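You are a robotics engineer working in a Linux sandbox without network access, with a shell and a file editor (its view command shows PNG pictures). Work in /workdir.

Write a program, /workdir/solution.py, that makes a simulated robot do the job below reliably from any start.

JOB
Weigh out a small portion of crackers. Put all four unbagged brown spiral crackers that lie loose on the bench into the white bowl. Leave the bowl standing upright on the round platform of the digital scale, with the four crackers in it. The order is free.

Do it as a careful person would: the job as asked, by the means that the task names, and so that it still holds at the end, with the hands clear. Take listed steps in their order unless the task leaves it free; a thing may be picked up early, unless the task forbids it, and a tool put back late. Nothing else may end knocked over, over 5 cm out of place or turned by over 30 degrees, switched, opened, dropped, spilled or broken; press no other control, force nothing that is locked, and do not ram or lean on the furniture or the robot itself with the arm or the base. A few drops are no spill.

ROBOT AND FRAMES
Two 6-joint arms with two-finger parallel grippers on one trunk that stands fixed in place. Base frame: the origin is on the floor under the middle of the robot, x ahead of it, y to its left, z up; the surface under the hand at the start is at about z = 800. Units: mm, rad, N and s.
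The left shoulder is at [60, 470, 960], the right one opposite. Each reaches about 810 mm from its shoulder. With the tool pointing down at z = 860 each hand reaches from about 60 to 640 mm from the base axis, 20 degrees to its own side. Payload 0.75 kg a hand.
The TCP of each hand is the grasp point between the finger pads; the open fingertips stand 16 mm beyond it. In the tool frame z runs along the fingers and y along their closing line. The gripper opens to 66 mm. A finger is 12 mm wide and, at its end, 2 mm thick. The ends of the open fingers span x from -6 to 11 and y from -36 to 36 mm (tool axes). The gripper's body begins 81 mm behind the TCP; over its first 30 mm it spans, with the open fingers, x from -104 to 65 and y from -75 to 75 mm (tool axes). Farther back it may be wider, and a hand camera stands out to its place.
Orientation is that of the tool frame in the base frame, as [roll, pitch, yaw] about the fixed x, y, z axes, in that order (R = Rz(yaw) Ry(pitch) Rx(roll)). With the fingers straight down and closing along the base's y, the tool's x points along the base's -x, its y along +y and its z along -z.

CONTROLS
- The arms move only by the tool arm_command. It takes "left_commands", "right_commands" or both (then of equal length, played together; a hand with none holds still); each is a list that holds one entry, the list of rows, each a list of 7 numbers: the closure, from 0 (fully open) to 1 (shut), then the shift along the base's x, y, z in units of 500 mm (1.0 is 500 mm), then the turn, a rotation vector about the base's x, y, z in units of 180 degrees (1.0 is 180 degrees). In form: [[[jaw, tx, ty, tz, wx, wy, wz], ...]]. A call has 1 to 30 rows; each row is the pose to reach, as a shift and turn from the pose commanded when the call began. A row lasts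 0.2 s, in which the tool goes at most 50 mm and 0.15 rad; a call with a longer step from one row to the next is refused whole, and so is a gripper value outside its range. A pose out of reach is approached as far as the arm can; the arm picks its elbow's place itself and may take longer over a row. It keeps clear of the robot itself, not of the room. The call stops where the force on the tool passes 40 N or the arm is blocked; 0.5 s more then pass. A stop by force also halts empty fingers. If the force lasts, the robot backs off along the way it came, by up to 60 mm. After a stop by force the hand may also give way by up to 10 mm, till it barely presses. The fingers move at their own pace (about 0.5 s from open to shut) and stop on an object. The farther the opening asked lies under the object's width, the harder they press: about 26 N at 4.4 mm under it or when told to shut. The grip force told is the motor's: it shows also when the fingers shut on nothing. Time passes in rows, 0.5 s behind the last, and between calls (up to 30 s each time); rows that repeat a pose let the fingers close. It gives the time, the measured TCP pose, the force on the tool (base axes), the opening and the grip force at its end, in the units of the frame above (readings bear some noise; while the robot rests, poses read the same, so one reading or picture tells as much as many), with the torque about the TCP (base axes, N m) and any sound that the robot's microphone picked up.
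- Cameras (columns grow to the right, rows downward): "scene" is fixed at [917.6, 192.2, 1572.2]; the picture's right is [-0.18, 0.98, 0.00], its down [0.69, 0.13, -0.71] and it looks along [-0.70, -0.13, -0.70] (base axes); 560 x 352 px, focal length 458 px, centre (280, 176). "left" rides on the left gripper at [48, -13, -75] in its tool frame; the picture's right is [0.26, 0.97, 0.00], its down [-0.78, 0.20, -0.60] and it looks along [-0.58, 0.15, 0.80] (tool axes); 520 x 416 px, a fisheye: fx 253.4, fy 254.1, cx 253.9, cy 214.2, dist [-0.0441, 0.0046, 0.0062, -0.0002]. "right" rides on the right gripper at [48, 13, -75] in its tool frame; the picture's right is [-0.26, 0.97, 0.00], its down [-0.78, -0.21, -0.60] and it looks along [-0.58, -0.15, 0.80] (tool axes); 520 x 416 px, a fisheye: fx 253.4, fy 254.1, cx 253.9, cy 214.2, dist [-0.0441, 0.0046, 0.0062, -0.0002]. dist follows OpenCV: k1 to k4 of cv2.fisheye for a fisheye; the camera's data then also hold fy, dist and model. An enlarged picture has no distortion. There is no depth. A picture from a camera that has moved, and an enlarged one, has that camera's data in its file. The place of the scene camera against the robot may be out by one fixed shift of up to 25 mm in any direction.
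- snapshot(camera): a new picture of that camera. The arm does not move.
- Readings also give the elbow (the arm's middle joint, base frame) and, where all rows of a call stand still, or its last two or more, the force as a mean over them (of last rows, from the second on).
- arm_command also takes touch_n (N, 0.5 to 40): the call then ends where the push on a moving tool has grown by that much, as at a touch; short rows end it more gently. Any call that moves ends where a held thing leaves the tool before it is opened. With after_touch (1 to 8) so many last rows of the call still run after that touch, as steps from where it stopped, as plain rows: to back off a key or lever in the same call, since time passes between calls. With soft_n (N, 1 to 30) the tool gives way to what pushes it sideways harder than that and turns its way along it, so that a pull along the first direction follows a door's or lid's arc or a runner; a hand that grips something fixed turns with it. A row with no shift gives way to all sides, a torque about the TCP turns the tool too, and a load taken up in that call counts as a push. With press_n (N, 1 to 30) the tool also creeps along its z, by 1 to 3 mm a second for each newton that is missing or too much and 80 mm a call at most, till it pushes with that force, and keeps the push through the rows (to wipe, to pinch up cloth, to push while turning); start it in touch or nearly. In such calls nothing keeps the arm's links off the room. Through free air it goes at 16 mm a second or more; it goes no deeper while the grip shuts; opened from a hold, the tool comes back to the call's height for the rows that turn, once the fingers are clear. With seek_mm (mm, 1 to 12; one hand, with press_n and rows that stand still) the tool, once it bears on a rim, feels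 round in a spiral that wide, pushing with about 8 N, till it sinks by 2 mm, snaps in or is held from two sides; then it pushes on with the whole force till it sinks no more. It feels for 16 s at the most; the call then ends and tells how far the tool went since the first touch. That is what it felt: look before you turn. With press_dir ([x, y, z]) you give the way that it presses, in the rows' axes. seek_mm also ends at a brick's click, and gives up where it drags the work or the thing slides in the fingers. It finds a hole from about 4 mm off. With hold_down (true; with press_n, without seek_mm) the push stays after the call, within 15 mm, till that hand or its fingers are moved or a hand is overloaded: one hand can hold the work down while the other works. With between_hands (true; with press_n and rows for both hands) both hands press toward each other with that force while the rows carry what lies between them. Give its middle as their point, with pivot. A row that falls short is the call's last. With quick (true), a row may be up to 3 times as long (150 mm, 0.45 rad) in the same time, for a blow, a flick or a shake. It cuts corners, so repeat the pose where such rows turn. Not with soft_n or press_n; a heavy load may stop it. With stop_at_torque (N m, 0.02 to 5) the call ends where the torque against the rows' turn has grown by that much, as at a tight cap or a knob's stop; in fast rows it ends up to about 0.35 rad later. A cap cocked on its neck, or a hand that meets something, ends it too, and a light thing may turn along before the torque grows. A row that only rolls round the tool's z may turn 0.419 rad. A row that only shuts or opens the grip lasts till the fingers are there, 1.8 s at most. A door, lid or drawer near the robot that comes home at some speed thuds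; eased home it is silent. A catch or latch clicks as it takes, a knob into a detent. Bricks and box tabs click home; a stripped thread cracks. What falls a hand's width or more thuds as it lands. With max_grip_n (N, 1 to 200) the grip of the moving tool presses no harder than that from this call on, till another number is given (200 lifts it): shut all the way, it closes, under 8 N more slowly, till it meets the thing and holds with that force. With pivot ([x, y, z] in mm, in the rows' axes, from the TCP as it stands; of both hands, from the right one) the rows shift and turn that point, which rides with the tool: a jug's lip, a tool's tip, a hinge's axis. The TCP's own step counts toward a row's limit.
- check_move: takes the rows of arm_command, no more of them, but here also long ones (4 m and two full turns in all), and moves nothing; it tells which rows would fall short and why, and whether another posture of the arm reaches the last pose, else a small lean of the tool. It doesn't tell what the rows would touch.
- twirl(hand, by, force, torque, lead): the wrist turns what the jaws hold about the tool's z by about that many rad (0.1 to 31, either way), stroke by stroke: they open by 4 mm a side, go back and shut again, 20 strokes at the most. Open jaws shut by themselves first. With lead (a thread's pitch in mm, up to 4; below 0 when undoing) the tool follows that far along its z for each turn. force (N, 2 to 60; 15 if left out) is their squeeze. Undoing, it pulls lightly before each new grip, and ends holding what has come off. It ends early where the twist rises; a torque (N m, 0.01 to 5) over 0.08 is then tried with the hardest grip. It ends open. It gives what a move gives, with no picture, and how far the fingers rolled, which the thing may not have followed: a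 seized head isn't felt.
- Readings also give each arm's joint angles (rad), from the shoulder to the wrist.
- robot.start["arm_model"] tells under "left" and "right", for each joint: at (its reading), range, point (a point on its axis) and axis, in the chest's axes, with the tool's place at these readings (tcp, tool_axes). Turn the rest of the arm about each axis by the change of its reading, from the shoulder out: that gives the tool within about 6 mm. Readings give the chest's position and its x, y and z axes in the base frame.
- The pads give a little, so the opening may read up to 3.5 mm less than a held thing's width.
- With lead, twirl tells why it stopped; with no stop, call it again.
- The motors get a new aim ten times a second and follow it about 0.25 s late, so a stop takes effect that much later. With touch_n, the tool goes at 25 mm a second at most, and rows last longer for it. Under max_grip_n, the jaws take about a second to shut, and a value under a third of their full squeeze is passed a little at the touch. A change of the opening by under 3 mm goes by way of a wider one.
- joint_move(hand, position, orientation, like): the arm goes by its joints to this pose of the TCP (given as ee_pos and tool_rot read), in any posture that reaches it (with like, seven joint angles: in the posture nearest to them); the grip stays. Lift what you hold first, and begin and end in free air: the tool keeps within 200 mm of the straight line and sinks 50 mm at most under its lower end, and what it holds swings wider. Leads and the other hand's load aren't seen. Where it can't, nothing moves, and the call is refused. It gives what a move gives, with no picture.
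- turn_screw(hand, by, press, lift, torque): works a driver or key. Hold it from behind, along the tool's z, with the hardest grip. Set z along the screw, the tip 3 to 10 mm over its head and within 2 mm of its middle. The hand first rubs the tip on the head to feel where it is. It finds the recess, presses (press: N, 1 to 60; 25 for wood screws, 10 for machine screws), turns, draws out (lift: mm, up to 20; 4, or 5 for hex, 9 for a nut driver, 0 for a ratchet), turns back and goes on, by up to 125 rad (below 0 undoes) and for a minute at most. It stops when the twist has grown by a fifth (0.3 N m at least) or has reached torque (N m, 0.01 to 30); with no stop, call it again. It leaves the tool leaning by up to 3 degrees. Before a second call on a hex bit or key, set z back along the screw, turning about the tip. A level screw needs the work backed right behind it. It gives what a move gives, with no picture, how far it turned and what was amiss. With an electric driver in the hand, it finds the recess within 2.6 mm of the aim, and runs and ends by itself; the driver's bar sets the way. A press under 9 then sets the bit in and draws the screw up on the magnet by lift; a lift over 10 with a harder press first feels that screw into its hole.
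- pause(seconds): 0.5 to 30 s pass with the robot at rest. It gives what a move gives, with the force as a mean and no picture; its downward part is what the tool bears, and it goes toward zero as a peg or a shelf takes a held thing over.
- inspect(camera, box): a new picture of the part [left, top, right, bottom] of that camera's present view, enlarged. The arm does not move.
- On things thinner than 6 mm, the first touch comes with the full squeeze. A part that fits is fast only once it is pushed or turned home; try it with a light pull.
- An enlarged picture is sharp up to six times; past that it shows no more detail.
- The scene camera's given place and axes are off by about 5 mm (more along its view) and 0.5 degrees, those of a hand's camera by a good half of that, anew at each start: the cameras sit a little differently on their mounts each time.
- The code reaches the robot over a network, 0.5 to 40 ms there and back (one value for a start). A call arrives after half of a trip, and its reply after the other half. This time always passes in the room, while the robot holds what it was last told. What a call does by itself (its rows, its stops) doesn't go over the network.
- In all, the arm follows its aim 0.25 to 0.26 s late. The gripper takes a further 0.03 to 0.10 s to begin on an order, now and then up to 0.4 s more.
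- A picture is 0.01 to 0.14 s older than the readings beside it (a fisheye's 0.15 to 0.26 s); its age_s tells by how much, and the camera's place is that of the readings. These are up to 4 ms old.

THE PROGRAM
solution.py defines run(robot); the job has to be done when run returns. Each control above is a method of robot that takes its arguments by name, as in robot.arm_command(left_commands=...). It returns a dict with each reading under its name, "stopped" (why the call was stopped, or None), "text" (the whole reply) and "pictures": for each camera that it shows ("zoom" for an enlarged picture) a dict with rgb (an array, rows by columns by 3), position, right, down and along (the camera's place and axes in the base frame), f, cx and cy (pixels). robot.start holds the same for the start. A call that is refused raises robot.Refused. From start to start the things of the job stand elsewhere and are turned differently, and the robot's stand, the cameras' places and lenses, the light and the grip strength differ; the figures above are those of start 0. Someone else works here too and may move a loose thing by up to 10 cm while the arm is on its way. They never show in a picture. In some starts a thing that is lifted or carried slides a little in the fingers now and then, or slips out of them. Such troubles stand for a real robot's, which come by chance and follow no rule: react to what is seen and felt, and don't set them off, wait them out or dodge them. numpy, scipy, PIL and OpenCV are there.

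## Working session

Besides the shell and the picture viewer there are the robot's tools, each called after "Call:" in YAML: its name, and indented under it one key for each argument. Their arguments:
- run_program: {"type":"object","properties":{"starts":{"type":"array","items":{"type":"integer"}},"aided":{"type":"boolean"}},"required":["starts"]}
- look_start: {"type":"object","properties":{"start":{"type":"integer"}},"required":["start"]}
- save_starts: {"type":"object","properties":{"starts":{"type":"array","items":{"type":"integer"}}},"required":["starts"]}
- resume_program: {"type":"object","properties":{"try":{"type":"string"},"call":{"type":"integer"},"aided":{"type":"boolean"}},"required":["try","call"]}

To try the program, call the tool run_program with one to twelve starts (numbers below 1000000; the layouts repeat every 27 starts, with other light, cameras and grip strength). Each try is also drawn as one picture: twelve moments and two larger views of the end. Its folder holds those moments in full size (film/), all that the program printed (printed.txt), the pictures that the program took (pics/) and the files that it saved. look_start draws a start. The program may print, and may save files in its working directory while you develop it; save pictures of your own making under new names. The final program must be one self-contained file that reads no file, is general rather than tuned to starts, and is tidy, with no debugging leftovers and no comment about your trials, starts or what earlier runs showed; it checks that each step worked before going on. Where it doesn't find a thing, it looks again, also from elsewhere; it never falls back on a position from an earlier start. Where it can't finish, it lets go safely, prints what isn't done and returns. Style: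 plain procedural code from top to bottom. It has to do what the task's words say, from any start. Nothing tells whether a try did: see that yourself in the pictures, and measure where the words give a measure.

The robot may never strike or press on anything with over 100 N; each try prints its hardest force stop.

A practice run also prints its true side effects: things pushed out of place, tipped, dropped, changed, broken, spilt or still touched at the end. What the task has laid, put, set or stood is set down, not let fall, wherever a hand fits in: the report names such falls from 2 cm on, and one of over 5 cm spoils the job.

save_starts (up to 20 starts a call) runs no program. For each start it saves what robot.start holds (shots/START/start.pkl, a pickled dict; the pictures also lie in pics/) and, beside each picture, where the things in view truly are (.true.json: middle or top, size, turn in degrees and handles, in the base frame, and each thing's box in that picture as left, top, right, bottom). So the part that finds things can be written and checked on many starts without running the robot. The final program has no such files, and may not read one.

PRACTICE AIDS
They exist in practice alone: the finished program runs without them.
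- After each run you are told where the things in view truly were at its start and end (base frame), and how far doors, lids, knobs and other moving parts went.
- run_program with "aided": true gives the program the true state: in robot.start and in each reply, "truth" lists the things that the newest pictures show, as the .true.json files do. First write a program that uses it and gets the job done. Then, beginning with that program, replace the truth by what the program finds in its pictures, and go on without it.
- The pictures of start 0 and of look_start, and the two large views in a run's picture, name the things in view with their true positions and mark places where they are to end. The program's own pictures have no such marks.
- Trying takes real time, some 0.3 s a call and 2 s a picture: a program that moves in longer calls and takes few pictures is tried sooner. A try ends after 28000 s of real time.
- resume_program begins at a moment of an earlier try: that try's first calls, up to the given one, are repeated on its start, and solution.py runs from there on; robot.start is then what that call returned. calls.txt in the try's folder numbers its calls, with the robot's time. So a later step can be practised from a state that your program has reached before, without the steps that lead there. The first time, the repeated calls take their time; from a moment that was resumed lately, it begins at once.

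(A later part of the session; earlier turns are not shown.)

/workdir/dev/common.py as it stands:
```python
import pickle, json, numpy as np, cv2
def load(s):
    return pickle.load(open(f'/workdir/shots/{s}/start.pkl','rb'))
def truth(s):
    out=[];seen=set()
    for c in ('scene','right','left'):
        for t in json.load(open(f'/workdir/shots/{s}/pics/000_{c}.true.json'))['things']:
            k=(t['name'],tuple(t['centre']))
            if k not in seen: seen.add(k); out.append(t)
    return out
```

View /tmp/sc0.png

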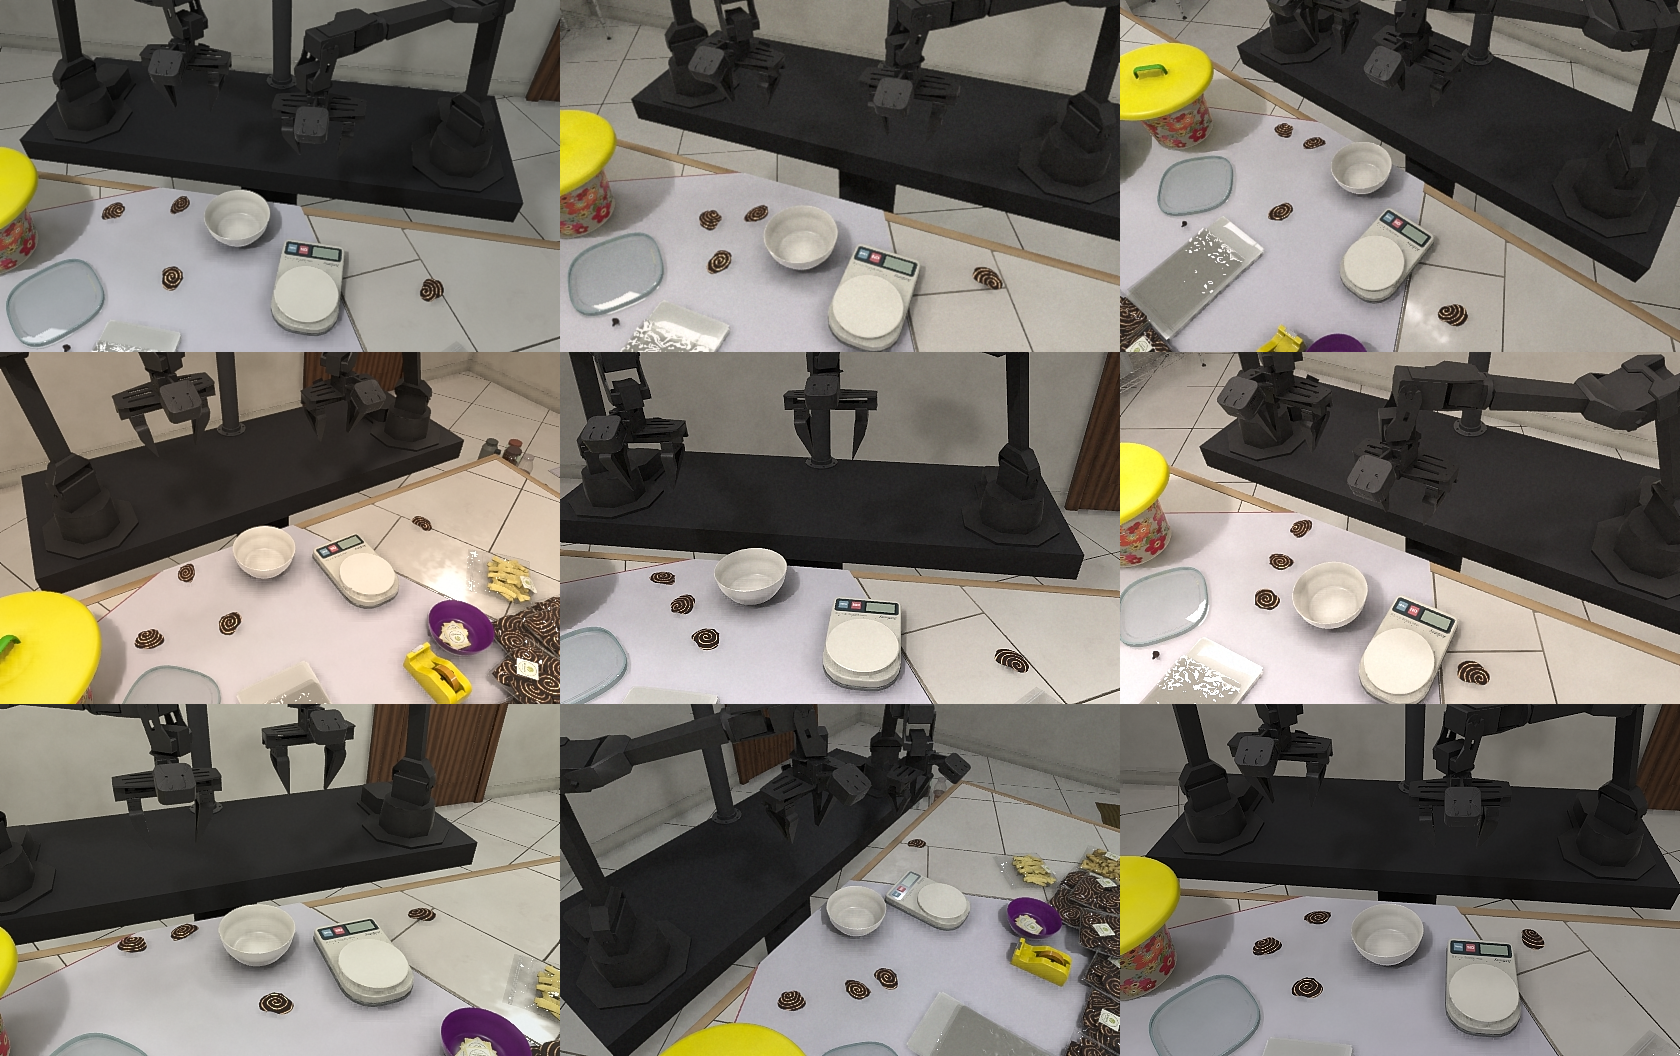

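View /tmp/sc1.png

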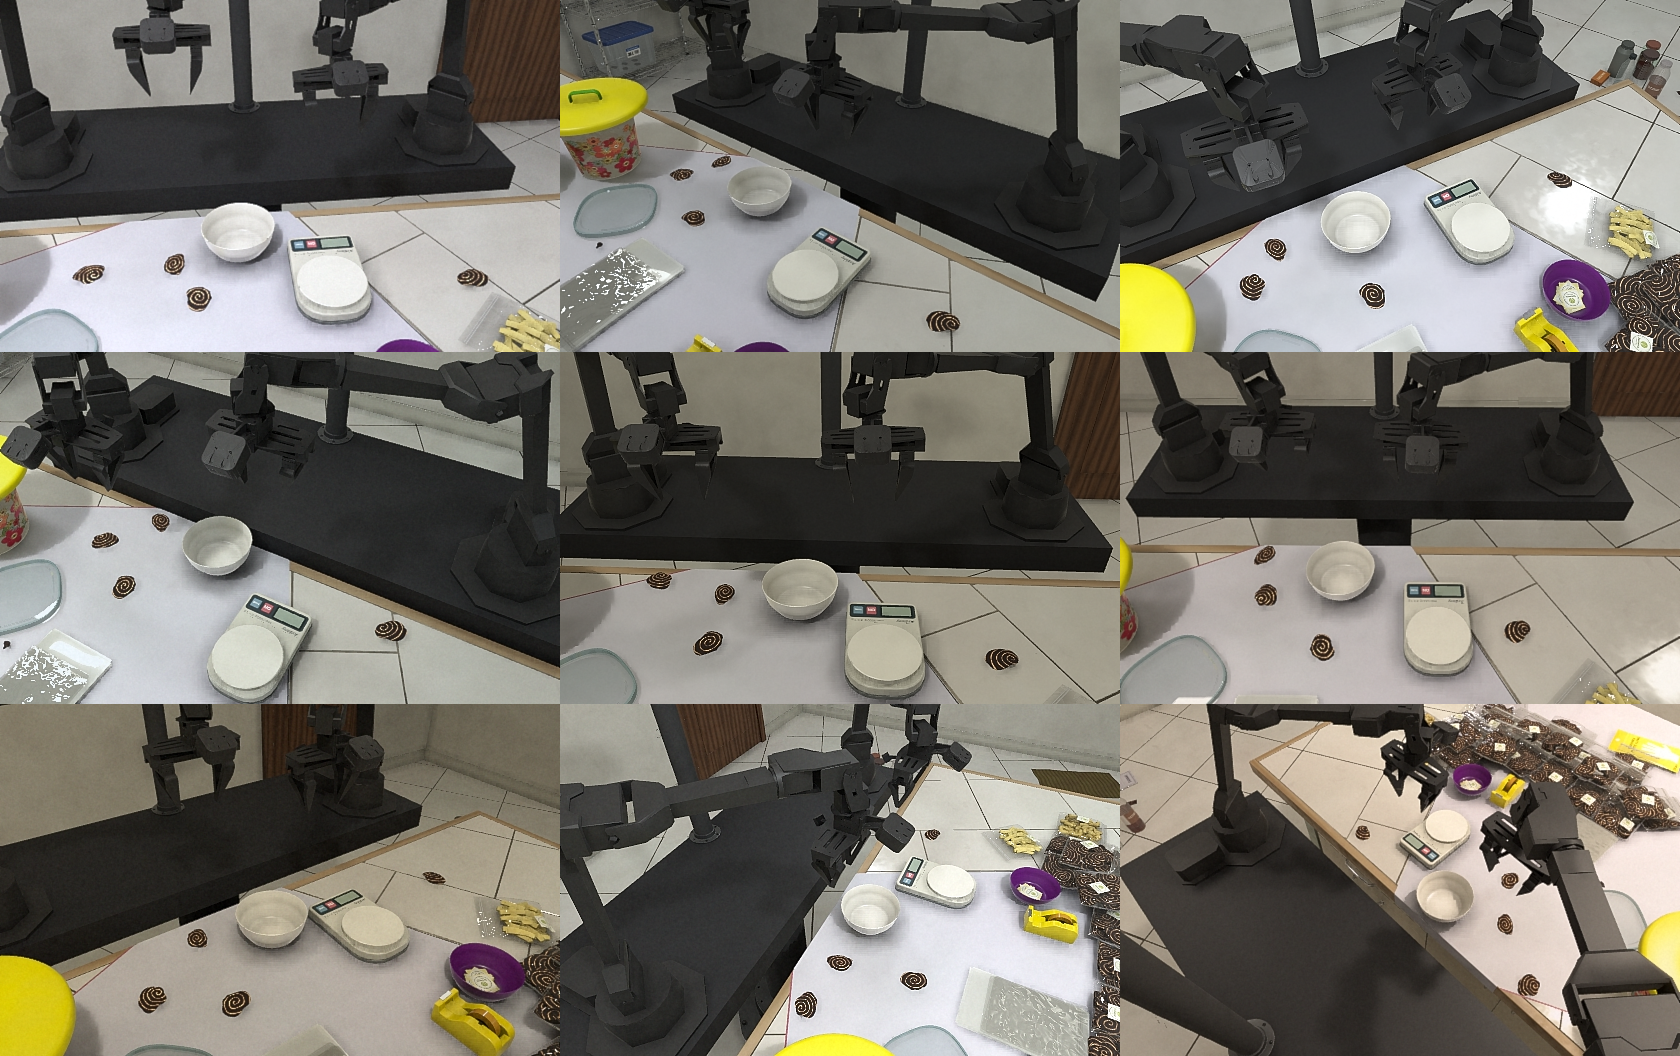

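View /tmp/sc2.png

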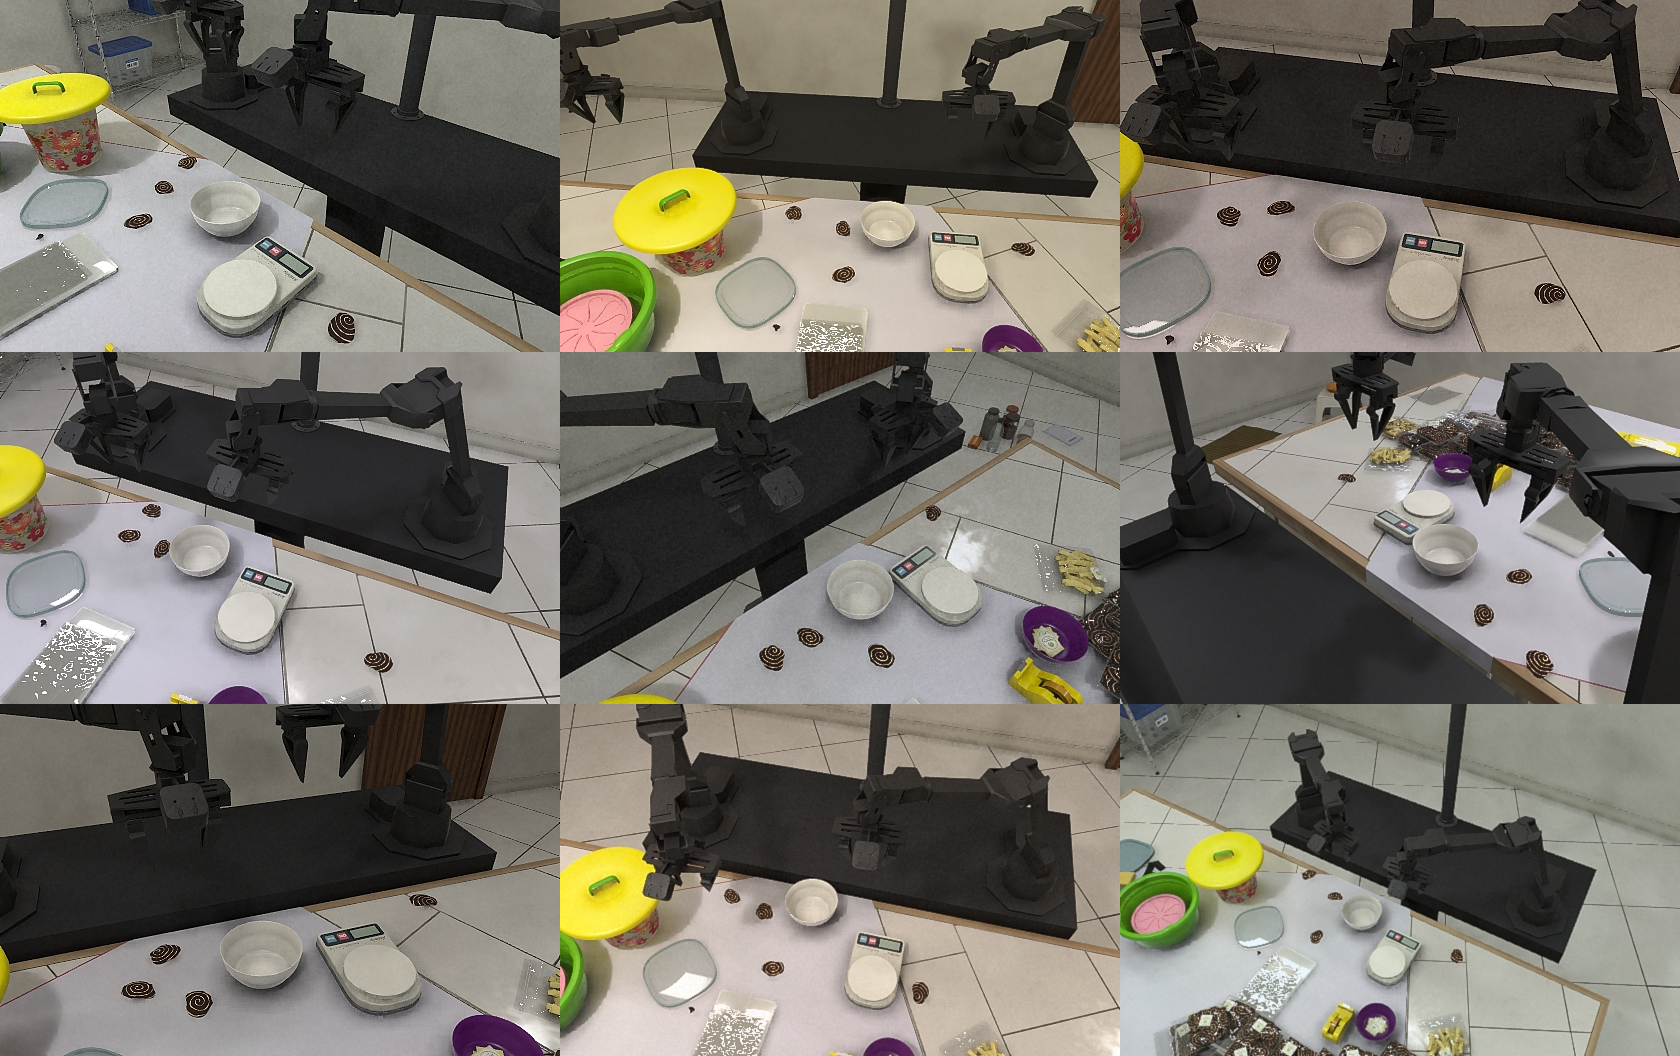

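```bash
cd /workdir/dev; python3 -c "
from common import *
np.set_printoptions(suppress=True,linewidth=250)
for s in range(30):
    T=truth(s); st=load(s)
    p=[t for t in T if t['name']=='round scale platform'][0]
    b=[t for t in T if t['name']=='weighing bowl'][0]
    cs=[t for t in T if t['name']=='spiral cracker']
    lid=np.array(p['centre'][:2])+[-8,-642]
    print(s,'P',[int(v) for v in p['centre']],'B',[int(v) for v in b['centre'][:2]],'C',[[int(v) for v in c['centre'][:2]] for c in cs],'dB',int(min(np.hypot(*(np.array(c['centre'][:2])-b['centre'][:2])) for c in cs)),'dLid',int(min(np.hypot(*(np.array(c['centre'][:2])-lid)) for c in cs)), 'L',[int(v) for v in st['left_ee_pos']],'R',[int(v) for v in st['right_ee_pos']], np.round(st['left_tool_rot'],1), np.round(st['right_tool_rot'],1))
"
python3 -c "
from common import *
ims=[load(s)['pictures'][c]['rgb'] for s in (1,3,19) for c in ('right','left')]
im=np.vstack([np.hstack(ims[i::2]) for i in range(2)])
cv2.imwrite(f'/tmp/h.png',im[...,::-1])
"
```

```text
0 P [480, 170, 831] B [335, 4] C [[474, -95], [287, -144], [334, -285], [412, 405]] dB 155 dLid 232 L [316, 159, 1042] R [276, -86, 1085] [ 3.1 -0.   3.1] [-3.1 -0.  -3.1]
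1 P [530, 170, 831] B [445, 10] C [[525, -125], [392, -117], [441, -199], [381, 353]] dB 137 dLid 284 L [317, 158, 1043] R [326, -137, 1043] [ 3.1 -0.   3.1] [-3.1 -0.  -3.1]
2 P [480, 170, 831] B [319, 4] C [[499, -81], [305, -169], [318, -259], [467, 345]] dB 173 dLid 262 L [268, 109, 1083] R [262, -123, 1091] [ 3.1 -0.   3.1] [-3.1 -0.  -3.1]
3 P [480, 20, 831] B [330, -148] C [[440, -279], [274, -313], [404, -429], [387, 264]] dB 171 dLid 204 L [288, 30, 1072] R [301, -290, 1138] [ 3.1 -0.   3.1] [-3.1 -0.   3.1]
4 P [480, 170, 831] B [332, -54] C [[467, -99], [314, -245], [385, -175], [454, 416]] dB 132 dLid 276 L [272, 102, 1080] R [366, -202, 1043] [ 3.1 -0.   3.1] [-3.1 -0.  -3.1]
5 P [480, 120, 831] B [425, -46] C [[467, -174], [378, -205], [277, -222], [431, 238]] dB 134 dLid 330 L [346, 74, 1042] R [317, -158, 1085] [ 3.1 -0.   3.1] [-3.1 -0.  -3.1]
6 P [480, 170, 831] B [360, 0] C [[490, -3], [266, -125], [278, -218], [355, 346]] dB 130 dLid 319 L [261, 126, 1073] R [332, -122, 1042] [ 3.1 -0.  -3.1] [-3.1 -0.  -3.1]
7 P [480, 70, 831] B [339, -89] C [[480, -175], [446, -236], [357, -333], [308, 272]] dB 165 dLid 265 L [344, 83, 1041] R [297, -193, 1114] [ 3.1 -0.   3.1] [-3.1 -0.  -3.1]
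8 P [480, 170, 831] B [373, -7] C [[479, -139], [305, -162], [391, -242], [322, 274]] dB 169 dLid 243 L [338, 105, 1042] R [313, -165, 1093] [ 3.1 -0.   3.1] [-3.1 -0.  -3.1]
9 P [480, 120, 831] B [345, -32] C [[467, -104], [379, -152], [389, -304], [473, 375]] dB 124 dLid 233 L [321, 150, 1042] R [260, -126, 1098] [ 3.1 -0.   3.1] [-3.1 -0.  -3.1]
10 P [480, 170, 831] B [360, -56] C [[479, -139], [300, -251], [397, -290], [401, 402]] dB 145 dLid 196 L [334, 116, 1042] R [311, -170, 1116] [ 3.1 -0.   3.1] [-3.1 -0.   3.1]
11 P [430, 120, 831] B [314, -98] C [[451, -126], [271, -257], [333, -321], [392, 364]] dB 139 dLid 219 L [286, 46, 1041] R [345, -236, 1097] [ 3.1 -0.   3.1] [-3.1 -0.  -3.1]
12 P [430, 120, 831] B [254, -52] C [[399, -177], [224, -225], [322, -294], [257, 311]] dB 175 dLid 248 L [281, 72, 1073] R [365, -203, 1043] [ 3.1 -0.   3.1] [-3.1 -0.  -3.1]
13 P [480, 120, 831] B [341, -27] C [[445, -172], [316, -176], [285, -311], [456, 313]] dB 151 dLid 281 L [342, 92, 1041] R [364, -206, 1043] [ 3.1 -0.   3.1] [-3.1 -0.  -3.1]
14 P [530, 120, 831] B [394, -69] C [[541, -94], [321, -246], [425, -222], [501, 274]] dB 149 dLid 315 L [344, 84, 1042] R [314, -163, 1043] [ 3.1 -0.  -3.1] [-3.1 -0.  -3.1]
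15 P [480, 120, 831] B [362, -30] C [[472, -174], [294, -157], [389, -284], [409, 382]] dB 144 dLid 252 L [340, 96, 1042] R [266, -112, 1069] [ 3.1 -0.   3.1] [-3.1 -0.  -3.1]
16 P [480, 120, 831] B [336, -63] C [[483, -173], [324, -201], [305, -315], [379, 331]] dB 138 dLid 265 L [333, 118, 1042] R [313, -164, 1042] [ 3.1 -0.  -3.1] [-3.1 -0.  -3.1]
17 P [480, 120, 831] B [304, -36] C [[485, -103], [373, -175], [289, -304], [311, 285]] dB 155 dLid 284 L [334, 114, 1042] R [318, -155, 1042] [ 3.1 -0.  -3.1] [-3.1 -0.   3.1]
18 P [530, 120, 831] B [419, -44] C [[540, -178], [438, -240], [337, -289], [460, 269]] dB 180 dLid 294 L [339, 104, 1041] R [303, -182, 1088] [ 3.1 -0.   3.1] [-3.1 -0.   3.1]
19 P [530, 170, 831] B [410, 0] C [[548, -97], [403, -113], [357, -253], [426, 343]] dB 113 dLid 274 L [309, 172, 1065] R [331, -713, 1059] [ 3.1 -0.   3.1] [ 3.1 -0.  -3.1]
20 P [430, 120, 831] B [346, -34] C [[417, -175], [282, -207], [327, -299], [371, 341]] dB 157 dLid 242 L [347, 73, 1041] R [383, -248, 1043] [ 3.1 -0.   3.1] [-3.1 -0.  -3.1]
21 P [480, 120, 831] B [373, -48] C [[375, -257], [376, -157], [278, -251], [458, 396]] dB 109 dLid 282 L [346, 75, 1041] R [363, -207, 1043] [ 3.1 -0.  -3.1] [-3.1 -0.  -3.1]
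22 P [530, 120, 831] B [418, -31] C [[537, -81], [422, -164], [413, -243], [337, 290]] dB 129 dLid 299 L [320, 150, 1042] R [313, -164, 1067] [ 3.1 -0.   3.1] [-3.1 -0.  -3.1]
23 P [480, 170, 831] B [368, 14] C [[443, -125], [306, -138], [281, -272], [458, 450]] dB 157 dLid 276 L [306, 177, 1082] R [323, -143, 1043] [ 3.1 -0.   3.1] [-3.1 -0.  -3.1]
24 P [430, 170, 831] B [343, -3] C [[382, -118], [324, -206], [248, -153], [248, 373]] dB 121 dLid 283 L [259, 131, 1110] R [334, -117, 1042] [ 3.1 -0.   3.1] [-3.1 -0.  -3.1]
25 P [430, 120, 831] B [265, -74] C [[450, -125], [271, -300], [295, -200], [427, 240]] dB 129 dLid 268 L [282, 67, 1082] R [408, -291, 1043] [ 3.1 -0.   3.1] [-3.1 -0.  -3.1]
26 P [480, 120, 831] B [360, -50] C [[497, -149], [322, -192], [283, -336], [334, 297]] dB 146 dLid 265 L [337, 107, 1042] R [318, -155, 1042] [ 3.1 -0.   3.1] [-3.1 -0.   3.1]
27 P [480, 170, 831] B [335, 4] C [[474, -95], [287, -144], [334, -285], [412, 405]] dB 155 dLid 232 L [317, 158, 1071] R [314, -161, 1088] [ 3.1 -0.   3.1] [-3.1 -0.  -3.1]
28 P [530, 170, 831] B [445, 10] C [[525, -125], [392, -117], [441, -199], [381, 353]] dB 137 dLid 284 L [312, 166, 1043] R [337, -106, 1042] [ 3.1 -0.   3.1] [-3.1 -0.  -3.1]
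29 P [480, 170, 831] B [319, 4] C [[499, -82], [305, -169], [318, -259], [467, 345]] dB 173 dLid 262 L [318, 154, 1042] R [275, -89, 1104] [ 3.1 -0.   3.1] [-3.1 -0.  -3.1]
```

View /tmp/h.png

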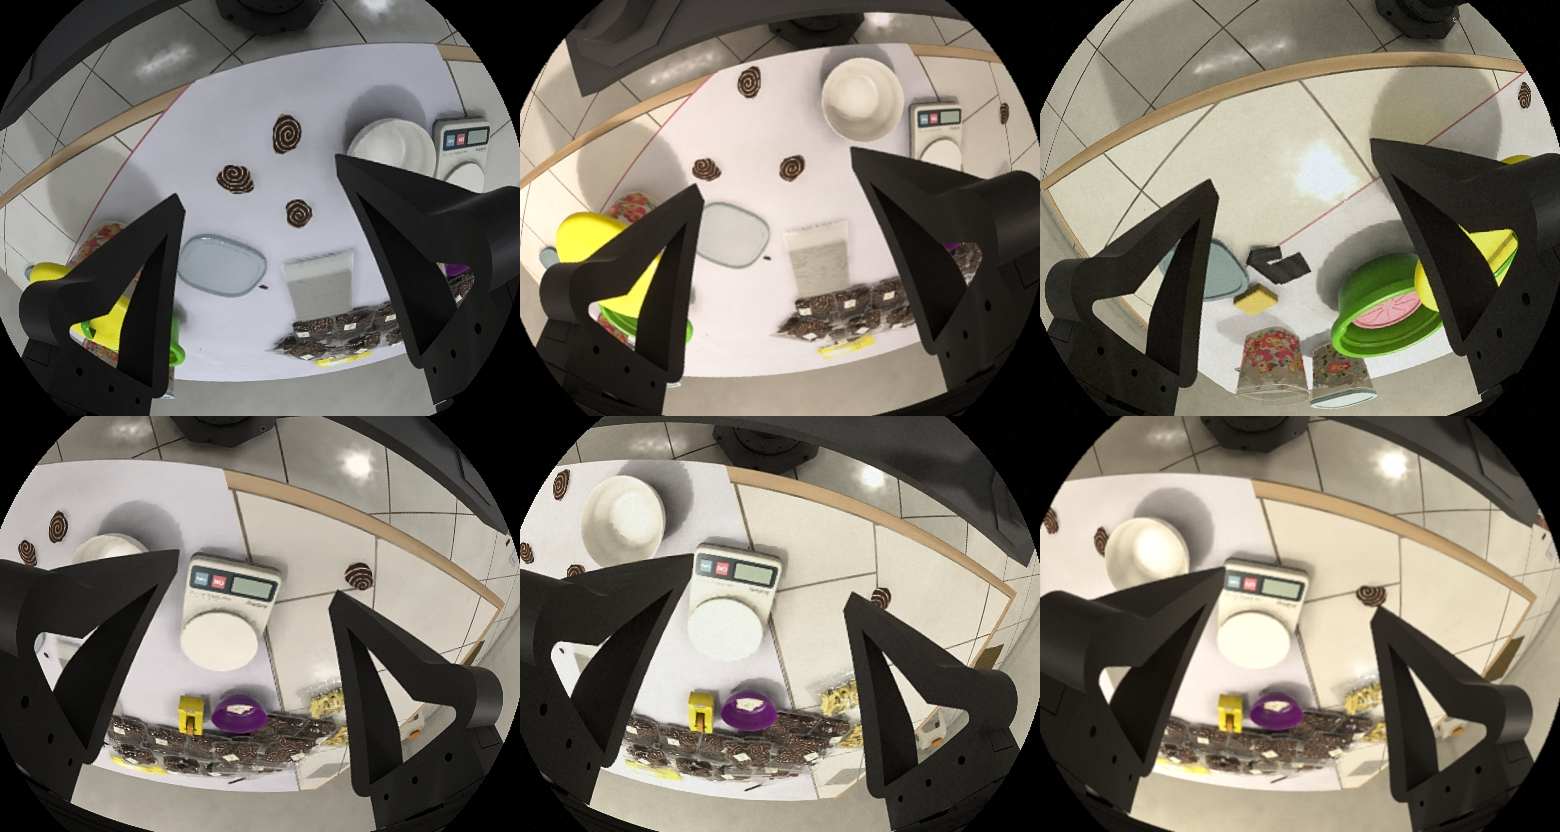

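```bash
cd /workdir; cat > solution.py <<'E'
import numpy as np, pickle, time
from scipy.spatial.transform import Rotation as Rot
def run(robot):
    log=[('start',robot.start)]
    st={'r':robot.start}
    def pose(h):
        r=st['r']; return np.array(r[h+'_ee_pos']), Rot.from_euler('xyz',r[h+'_tool_rot'])
    def down(yaw): return Rot.from_euler('z',yaw)*Rot.from_euler('xyz',[np.pi,0,np.pi])
    cmd={h:[pose(h)[0],down(0)] for h in ('left','right')}
    def go(h,p,R,jaw=0,step=30,**k):
        d=np.array(p)-cmd[h][0]; w=(R*cmd[h][1].inv()).as_rotvec()
        n=int(max(1,np.ceil(np.linalg.norm(d)/step),np.ceil(np.linalg.norm(w)/.12)))
        rows=[[jaw,*(d*i/n/500),*(w*i/n/np.pi)] for i in range(1,n+1)]
        rows=[[float(v) for v in r] for r in rows]
        t=time.time()
        r=robot.arm_command(**{h+'_commands':[rows]},**k); st['r']=r
        cmd[h]=[np.array(p,float),R]
        q,Q=pose(h)
        print(h,np.round(p),'err',np.round(q-p,1),np.round(np.degrees((Q*R.inv()).as_rotvec()),2),r[h+'_wrist_force'],r['stopped'],list(r['pictures']),r['time_s'],round(time.time()-t,1))
        log.append(('go',r))
        return r
    def snap(c):
        r=robot.snapshot(camera=c); log.append(('snap',r)); return r
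    r=go('right',[300,-180,1000],down(0)); print(r['text']); print(r.keys())
    r=snap('right'); print(r['text']); print(r.keys())
    for p,y in [([380,-180,1000],0),([300,-180,1000],0),([300,-100,1000],0),([300,-180,1000],0),([300,-180,1000],.8),([300,-180,1000],-.8),([300,-180,1000],0),([287,-144,920],0),([287,-144,860],0),([287,-144,835],0)]:
        go('right',p,down(y)); snap('right')
    r=robot.inspect(camera='right',box=[180,100,360,244]); log.append(('insp',r)); print(r['text']); print({k:(v if k!='rgb' else v.shape) for k,v in r['pictures']['zoom'].items()})
    for z in range(832,805,-3):
        r=go('right',[287,-144,z],down(0))
    snap('right')
    r=robot.inspect(camera='scene',box=[130,160,230,230]); log.append(('insp',r))
    go('right',[287,-144,860],down(0))
    r=go('right',[287,-144,800],down(0),step=4,touch_n=4); print(r['text'])
    r=robot.arm_command(right_commands=[[[0,0,0,0,0,0,0]]]); print(r['text'])
    r=robot.arm_command(right_commands=[[[1,0,0,0,0,0,0]]],max_grip_n=10); print(r['text'])
    snap('right')
    r=robot.arm_command(right_commands=[[[1,0,0,.02*i,0,0,0] for i in range(1,6)]]); print(r['text'])
    snap('right')
    r=robot.inspect(camera='scene',box=[130,140,230,220]); log.append(('insp',r))
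    r=robot.inspect(camera='scene',box=[195,180,285,255]); log.append(('insp',r))
    print(robot.check_move(right_commands=[[[1,.6,.3,0,0,0,0]]])['text'])
    pickle.dump(log,open('log.pkl','wb'))
E
```

```text
(no output)
```

Call:
run_program:
  starts: [0]
  aided: true

```text
start 0: the program ran to its end; ended at 32 s after 44 calls; force stops 0; side effects: none; picture: runs/003_start0/film.png
truly, at the start (base frame, mm): spiral cracker middle [474.0, -95.0, 802.0], turned -157.0 degrees; weighing bowl middle [335.0, 4.0, 828.0], turned 20.0 degrees; spiral cracker middle [287.0, -144.0, 803.0], turned 173.0 degrees; spiral cracker middle [334.0, -285.0, 803.0], turned -28.0 degrees; spiral cracker middle [412.0, 405.0, 803.0], turned -31.0 degrees; round scale platform middle [480.0, 170.0, 831.0], turned -90.0 degrees; power key middle [380.0, 151.0, 826.0], slid to -0.0 (shut 0.0, open 2.0); tare key middle [380.0, 128.0, 826.0], slid to -0.0 (shut 0.0, open 2.0); digital scale middle [450.0, 170.0, 814.0], turned -90.0 degrees; label bowl middle [672.0, 243.0, 822.0], turned -90.0 degrees; snack label middle [676.0, 241.0, 810.0], turned -112.0 degrees; see-through lid middle [563.0, -291.0, 806.0], turned -42.0 degrees
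truly, at the end (base frame, mm): spiral cracker middle [474.0, -95.0, 802.0], turned -157.0 degrees; weighing bowl middle [335.0, 4.0, 828.0], turned 20.0 degrees; spiral cracker middle [287.0, -144.0, 803.0], turned 173.0 degrees; spiral cracker middle [334.0, -285.0, 803.0], turned -28.0 degrees; spiral cracker middle [412.0, 405.0, 803.0], turned -31.0 degrees; round scale platform middle [480.0, 170.0, 831.0], turned -90.0 degrees; power key middle [380.0, 151.0, 826.0], slid to -0.0 (shut 0.0, open 2.0); tare key middle [380.0, 128.0, 826.0], slid to -0.0 (shut 0.0, open 2.0); digital scale middle [450.0, 170.0, 814.0], turned -90.0 degrees; see-through lid middle [563.0, -291.0, 806.0], turned -42.0 degrees; round flowered jar middle [469.0, -468.0, 886.0], turned 110.0 degrees; cracker crumb middle [645.0, -226.0, 803.0], turned -90.0 degrees; bucket lid middle [472.0, -472.0, 981.0], turned -90.0 degrees; zip bag bundle middle [697.0, -109.0, 806.0], turned -91.0 degrees; label bowl middle [672.0, 243.0, 822.0], turned -90.0 degrees; snack label middle [676.0, 241.0, 810.0], turned -112.0 degrees
truly, parts that move: power key slides from 0 (shut) to 2 (open) mm: -0 at the start, -0 to -0 on the way, -0 at the end; tare key slides from 0 (shut) to 2 (open) mm: -0 at the start, -0 to -0 on the way, -0 at the end
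force: [0.3, -0.5, 0.1]
left_mean force: [-0.08, -0.37, 0.19]
left_ft_torque: [0.03, 0.05, 0.0]
left_finger_gap: 66.0
left_finger_force: 0.0
left_joint angles: [0.88, 0.154, 0.0, 1.433, 0.002, 1.567, 0.878]
left_elbow: [127.0, 389.0, 1247.1]
right_ee_pos: [285.2, -147.1, 849.3]
right_tool_rot: [-3.138, -0.002, 3.14]
right_wrist_force: [3.3, 4.0, -1.0]
right_mean force: [4.01, 5.19, -0.7]
right_ft_torque: [0.23, -0.12, -0.04]
right_finger_gap: 66.0
right_finger_force: 0.0
right_joint angles: [0.962, 0.325, 0.0, 1.874, 0.0, 0.948, 0.965]
right_elbow: [146.9, -345.1, 1224.9]
right joints allow a turn about the tool's z of: [2.094, -4.014]
chest position: [-0.0, 0.0, 959.8]
chest axes: [[1.0, 0.0, 0.0], [0.0, 1.0, 0.0], [0.0, 0.0, 1.0]]
time_s: 30.1
left_ee_pos: [316.3, 159.8, 1042.7]
left_tool_rot: [3.133, -0.009, 3.141]
left_wrist_force: [-0.2, 0.2, -1.0]
left_mean force: [0.09, -0.11, 0.25]
left_ft_torque: [0.06, -0.04, 0.05]
left_finger_gap: 66.0
left_finger_force: 0.0
left_joint angles: [0.88, 0.154, 0.0, 1.433, 0.002, 1.567, 0.878]
left_elbow: [127.0, 389.0, 1247.1]
right_ee_pos: [284.4, -148.8, 849.2]
right_tool_rot: [-3.131, -0.009, 3.141]
right_wrist_force: [1.6, 2.1, 0.5]
right_mean force: [1.32, 2.42, -0.21]
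right_ft_torque: [-0.25, 0.19, 0.0]
right_finger_gap: 0.0
right_finger_force: 0.2
right_joint angles: [0.96, 0.325, 0.0, 1.876, 0.002, 0.955, 0.958]
right_elbow: [146.9, -345.9, 1225.1]
right joints allow a turn about the tool's z of: [2.094, -4.014]
chest position: [-0.0, 0.0, 959.8]
chest axes: [[1.0, 0.0, 0.0], [0.0, 1.0, 0.0], [0.0, 0.0, 1.0]]
time_s: 31.7
left_ee_pos: [316.3, 159.8, 1042.7]
left_tool_rot: [3.133, -0.009, 3.141]
left_wrist_force: [-0.7, -0.1, -0.1]
left_ft_torque: [0.05, 0.0, 0.02]
left_finger_gap: 66.0
left_finger_force: 0.1
left_joint angles: [0.88, 0.154, 0.0, 1.433, 0.002, 1.567, 0.878]
left_elbow: [127.0, 389.0, 1247.1]
right_ee_pos: [283.5, -150.7, 887.8]
right_tool_rot: [-3.112, -0.021, 3.141]
right_wrist_force: [-0.7, -0.9, -9.5]
right_ft_torque: [0.26, -0.26, 0.01]
right_finger_gap: 0.0
right_finger_force: 0.0
right_joint angles: [0.96, 0.264, 0.0, 1.82, 0.002, 1.096, 0.958]
right_elbow: [137.9, -359.0, 1234.1]
right joints allow a turn about the tool's z of: [2.094, -4.014]
chest position: [-0.0, 0.0, 959.8]
chest axes: [[1.0, 0.0, 0.0], [0.0, 1.0, 0.0], [0.0, 0.0, 1.0]]
right hand would fall short: row 1 (row 1: the arm is stretched; short by 125.0 mm and 0.0 rad; no clear posture reaches the last pose from here)
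```

```bash
cd /workdir/runs/003_start0; ls . pics film; cat calls.txt | head -50; grep -v '^left_\|^chest' printed.txt | head -150
```

```text
.:
calls.txt
film
film.png
log.pkl
pics
printed.txt
solution.py

film:
00_0s.png
01_5s.png
02_5s.png
03_12s.png
04_12s.png
05_17s.png
06_17s.png
07_22s.png
08_22s.png
09_30s.png
10_30s.png
11_32s.png

pics:
000_left.json
000_left.png
000_right.json
000_right.png
000_scene.json
000_scene.png
002_right.json
002_right.png
004_right.json
004_right.png
006_right.json
006_right.png
009_right.json
009_right.png
011_right.json
011_right.png
013_right.json
013_right.png
016_right.json
016_right.png
018_right.json
018_right.png
020_right.json
020_right.png
022_right.json
022_right.png
024_right.json
024_right.png
025_zoom.json
025_zoom.png
037_right.json
037_right.png
038_zoom.json
038_zoom.png
044_right.json
044_right.png
046_right.json
046_right.png
047_zoom.json
047_zoom.png
048_zoom.json
048_zoom.png
1 1.5 s arm_command
2 1.6 s snapshot
3 2.7 s arm_command
4 2.7 s snapshot
5 3.9 s arm_command
6 3.9 s snapshot
7 5.0 s arm_command
8 5.1 s snapshot
9 6.2 s arm_command
10 6.2 s snapshot
11 8.2 s arm_command
12 8.2 s snapshot
13 11.6 s arm_command
14 11.6 s snapshot
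15 13.5 s arm_command
16 13.6 s snapshot
17 14.7 s arm_command
18 14.7 s snapshot
19 15.7 s arm_command
20 15.7 s snapshot
21 16.4 s arm_command
22 16.5 s snapshot
23 16.5 s inspect
24 17.3 s arm_command
25 18.0 s arm_command
26 18.7 s arm_command
27 19.5 s arm_command
28 20.2 s arm_command
29 20.9 s arm_command
30 21.7 s arm_command
31 22.4 s arm_command
32 23.1 s arm_command
33 23.2 s snapshot
34 23.2 s inspect
35 24.1 s arm_command
36 25.7 s arm_command
37 26.4 s arm_command
38 30.1 s arm_command
39 30.2 s snapshot
40 31.7 s arm_command
41 31.7 s snapshot
42 31.8 s inspect
43 31.8 s inspect
44 31.9 s check_move
right [ 300 -180 1000] err [ 0.1  1.3 -4.7] [-1.12  0.97  0.04] [10.7, 14.5, 3.0] None [] 1.5 1.2
time_s: 1.5
right_ee_pos: [300.1, -178.7, 995.3]
right_tool_rot: [-3.122, -0.017, -3.141]
right_wrist_force: [10.7, 14.5, 3.0]
right_ft_torque: [-0.21, 0.22, -0.03]
right_finger_gap: 66.0
right_finger_force: 0.1
right_joint angles: [0.881, 0.098, 0.0, 1.667, 0.002, 1.403, 0.88]
right_elbow: [116.0, -402.0, 1253.0]
right joints allow a turn about the tool's z of: [2.094, -3.84]
dict_keys(['stopped', 'text', 'time_s', 'left_ee_pos', 'left_tool_rot', 'left_wrist_force', 'left_ft_torque', 'left_finger_gap', 'left_finger_force', 'left_joint angles', 'left_elbow', 'right_ee_pos', 'right_tool_rot', 'right_wrist_force', 'right_ft_torque', 'right_finger_gap', 'right_finger_force', 'right_joint angles', 'right_elbow', "right joints allow a turn about the tool's z of", 'chest position', 'chest axes', 'truth', 'pictures'])
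taken
dict_keys(['stopped', 'text', 'taken', 'truth', 'pictures'])
right [ 380 -180 1000] err [-4.3 -2.5  3.8] [ 0.09  0.11 -0.03] [-12.9, -10.1, -6.2] None [] 2.7 0.9
right [ 300 -180 1000] err [ 1.8 -0.8 -3.7] [-1.12  0.97 -0.01] [11.8, 13.4, 3.1] None [] 3.9 0.9
right [ 300 -100 1000] err [-2.2 -4.7  4.2] [ 0.03  0.11 -0.03] [-8.7, -15.4, -6.1] None [] 5.0 0.8
right [ 300 -180 1000] err [-1.7  1.7 -4.6] [-1.07  1.03  0.03] [10.1, 14.2, 3.4] None [] 6.2 0.8
right [ 300 -180 1000] err [-1.4 -1.3 -4.8] [-1.05  1.47 -0.26] [0.6, 0.3, -5.8] None [] 8.2 1.3
right [ 300 -180 1000] err [-0.3 -1.3 -4.2] [-1.27  0.73  0.42] [6.2, 5.5, -1.8] None [] 11.6 2.3
right [ 300 -180 1000] err [-0.8 -1.1 -4.1] [-1.24  0.8  -0.2 ] [7.4, 10.0, 0.6] None [] 13.5 1.4
right [ 287 -144  920] err [-0.9 -3.1  9.5] [ 0.32 -0.4   0.02] [3.3, 2.1, 6.5] None [] 14.7 0.9
right [ 287 -144  860] err [-1.6 -1.9  8.6] [ 0.32 -0.29 -0.03] [0.7, 3.1, 5.5] None [] 15.7 0.8
right [ 287 -144  835] err [-1.2 -1.5  9.5] [ 0.32 -0.29 -0.03] [0.3, 2.5, 6.7] None [] 16.4 0.7
2.51 times; it has an f, cx and cy of its own
{'position': array([ 236.7, -133. ,  918.4]), 'right': array([0.2554, 0.9668, 0.0065]), 'down': array([ 0.7726, -0.2081,  0.5998]), 'along': array([ 0.5812, -0.1483, -0.8001]), 'f': 634.9, 'cx': 208.1, 'cy': 387.1, 'age_s': 0.203, 'rgb': (520, 520, 3)}
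right [ 287 -144  832] err [-1.5 -1.6  8.8] [ 0.32 -0.29 -0.03] [2.2, 2.3, 6.8] None [] 17.3 0.6
right [ 287 -144  829] err [-1.7 -1.8  8.4] [ 0.32 -0.29 -0.03] [2.2, 3.1, 6.4] None [] 18.0 0.8
right [ 287 -144  826] err [-1.3 -1.7  8.7] [ 0.32 -0.29 -0.03] [0.3, 2.1, 6.5] None [] 18.7 0.6
right [ 287 -144  823] err [-1.2 -1.   8.6] [ 0.32 -0.29 -0.03] [1.3, 3.0, 6.9] None [] 19.5 0.5
right [ 287 -144  820] err [-1.2 -1.2  8.7] [ 0.32 -0.29 -0.03] [2.1, 3.6, 6.6] None [] 20.2 0.6
right [ 287 -144  817] err [-1.2 -1.4  9. ] [ 0.32 -0.29 -0.03] [1.3, 3.1, 6.2] None [] 20.9 0.5
right [ 287 -144  814] err [-1.4 -1.7  8.6] [ 0.32 -0.29 -0.03] [1.5, 3.8, 6.5] None [] 21.7 0.5
right [ 287 -144  811] err [-1.1 -1.3  8.1] [ 0.32 -0.29 -0.03] [1.0, 3.2, 6.6] None [] 22.4 0.6
right [ 287 -144  808] err [-0.7 -1.  10.2] [ 0.38 -0.4   0.09] [1.8, 1.0, 15.0] None [] 23.1 1.0
right [ 287 -144  860] err [ -5.   -8.  -10.7] [-1.69  1.09 -0.19] [-1.5, -0.9, -8.9] None [] 24.1 0.8
right [ 287 -144  800] err [-1.7 -3.  49.4] [-0.21  0.11 -0.21] [4.4, 5.5, -1.4] stopped in row 5 (right hand): the force on the tool changed by as much as was asked; the commanded pose now lies on the row's line, as far along as the tool got [] 25.7 1.1
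time_s: 25.7
right_ee_pos: [285.3, -147.0, 849.4]
right_tool_rot: [-3.138, -0.002, 3.138]
right_wrist_force: [4.4, 5.5, -1.4]
right_ft_torque: [0.27, -0.11, -0.01]
right_finger_gap: 66.0
right_finger_force: 0.1
right_joint angles: [0.962, 0.325, 0.0, 1.874, 0.0, 0.948, 0.965]
right_elbow: [146.9, -345.1, 1224.9]
right joints allow a turn about the tool's z of: [2.094, -4.014]
stopped in row 5 (right hand): the force on the tool changed by as much as was asked; the commanded pose now lies on the row's line, as far along as the tool got
time_s: 26.4
right_ee_pos: [285.2, -147.1, 849.3]
right_tool_rot: [-3.138, -0.002, 3.14]
right_wrist_force: [3.3, 4.0, -1.0]
right_mean force: [4.01, 5.19, -0.7]
right_ft_torque: [0.23, -0.12, -0.04]
right_finger_gap: 66.0
right_finger_force: 0.0
right_joint angles: [0.962, 0.325, 0.0, 1.874, 0.0, 0.948, 0.965]
right_elbow: [146.9, -345.1, 1224.9]
right joints allow a turn about the tool's z of: [2.094, -4.014]
time_s: 30.1
right_ee_pos: [284.4, -148.8, 849.2]
right_tool_rot: [-3.131, -0.009, 3.141]
right_wrist_force: [1.6, 2.1, 0.5]
right_mean force: [1.32, 2.42, -0.21]
right_ft_torque: [-0.25, 0.19, 0.0]
right_finger_gap: 0.0
right_finger_force: 0.2
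right_joint angles: [0.96, 0.325, 0.0, 1.876, 0.002, 0.955, 0.958]
right_elbow: [146.9, -345.9, 1225.1]
right joints allow a turn about the tool's z of: [2.094, -4.014]
time_s: 31.7
right_ee_pos: [283.5, -150.7, 887.8]
right_tool_rot: [-3.112, -0.021, 3.141]
right_wrist_force: [-0.7, -0.9, -9.5]
right_ft_torque: [0.26, -0.26, 0.01]
right_finger_gap: 0.0
right_finger_force: 0.0
right_joint angles: [0.96, 0.264, 0.0, 1.82, 0.002, 1.096, 0.958]
right_elbow: [137.9, -359.0, 1234.1]
right joints allow a turn about the tool's z of: [2.094, -4.014]
right hand would fall short: row 1 (row 1: the arm is stretched; short by 125.0 mm and 0.0 rad; no clear posture reaches the last pose from here)
```

View /workdir/runs/003_start0/film.png

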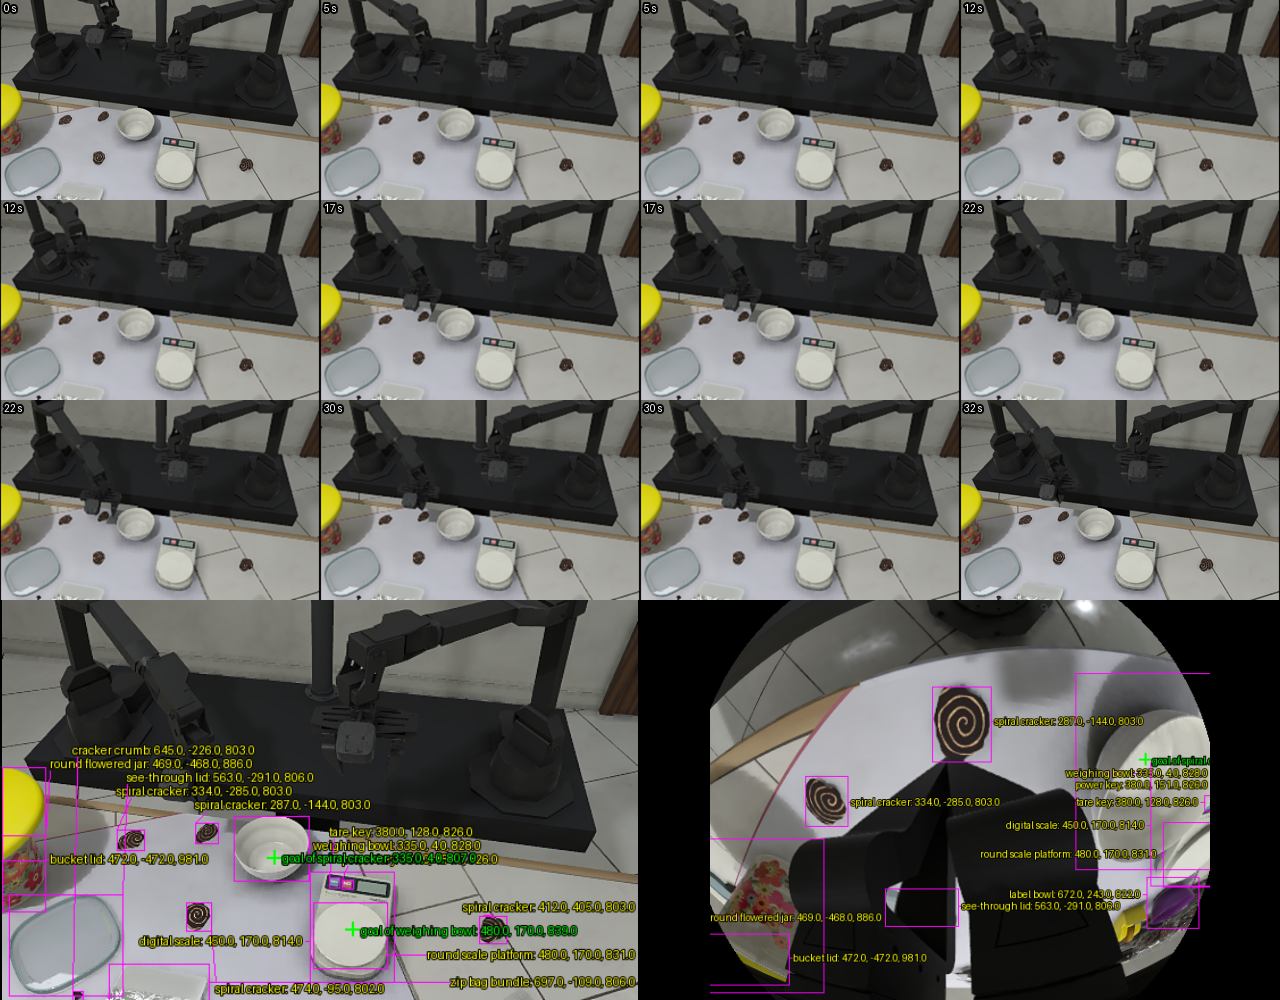

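```bash
cd /workdir; cat > dev/mont.py <<'E'
import sys,cv2,numpy as np
def mont(ims,cols=3,size=(520,416),names=None):
    out=[]
    for k,im in enumerate(ims):
        if im.ndim==2: im=cv2.cvtColor(im,cv2.COLOR_GRAY2BGR)
        s=min(size[0]/im.shape[1],size[1]/im.shape[0])
        im=cv2.resize(im,None,fx=s,fy=s,interpolation=cv2.INTER_AREA if s<1 else cv2.INTER_CUBIC)[:size[1],:size[0]]
        c=np.zeros((size[1],size[0],3),np.uint8); c[:im.shape[0],:im.shape[1]]=im
        if names: cv2.putText(c,str(names[k]),(3,14),0,.45,(0,255,255),1)
        out.append(c)
    while len(out)%cols: out.append(np.zeros_like(out[0]))
    return np.vstack([np.hstack(out[i:i+cols]) for i in range(0,len(out),cols)])
if __name__=='__main__':
    f=sys.argv[2:]
    cv2.imwrite('/tmp/m.png',mont([cv2.imread(x) for x in f],int(sys.argv[1]),names=[x.split('/')[-1] for x in f]))
E
cd runs/003_start0/pics; python3 /workdir/dev/mont.py 3 002_right.png 020_right.png 022_right.png 024_right.png 025_zoom.png 037_right.png 038_zoom.png 047_zoom.png 048_zoom.png
```

```text
(no output)
```

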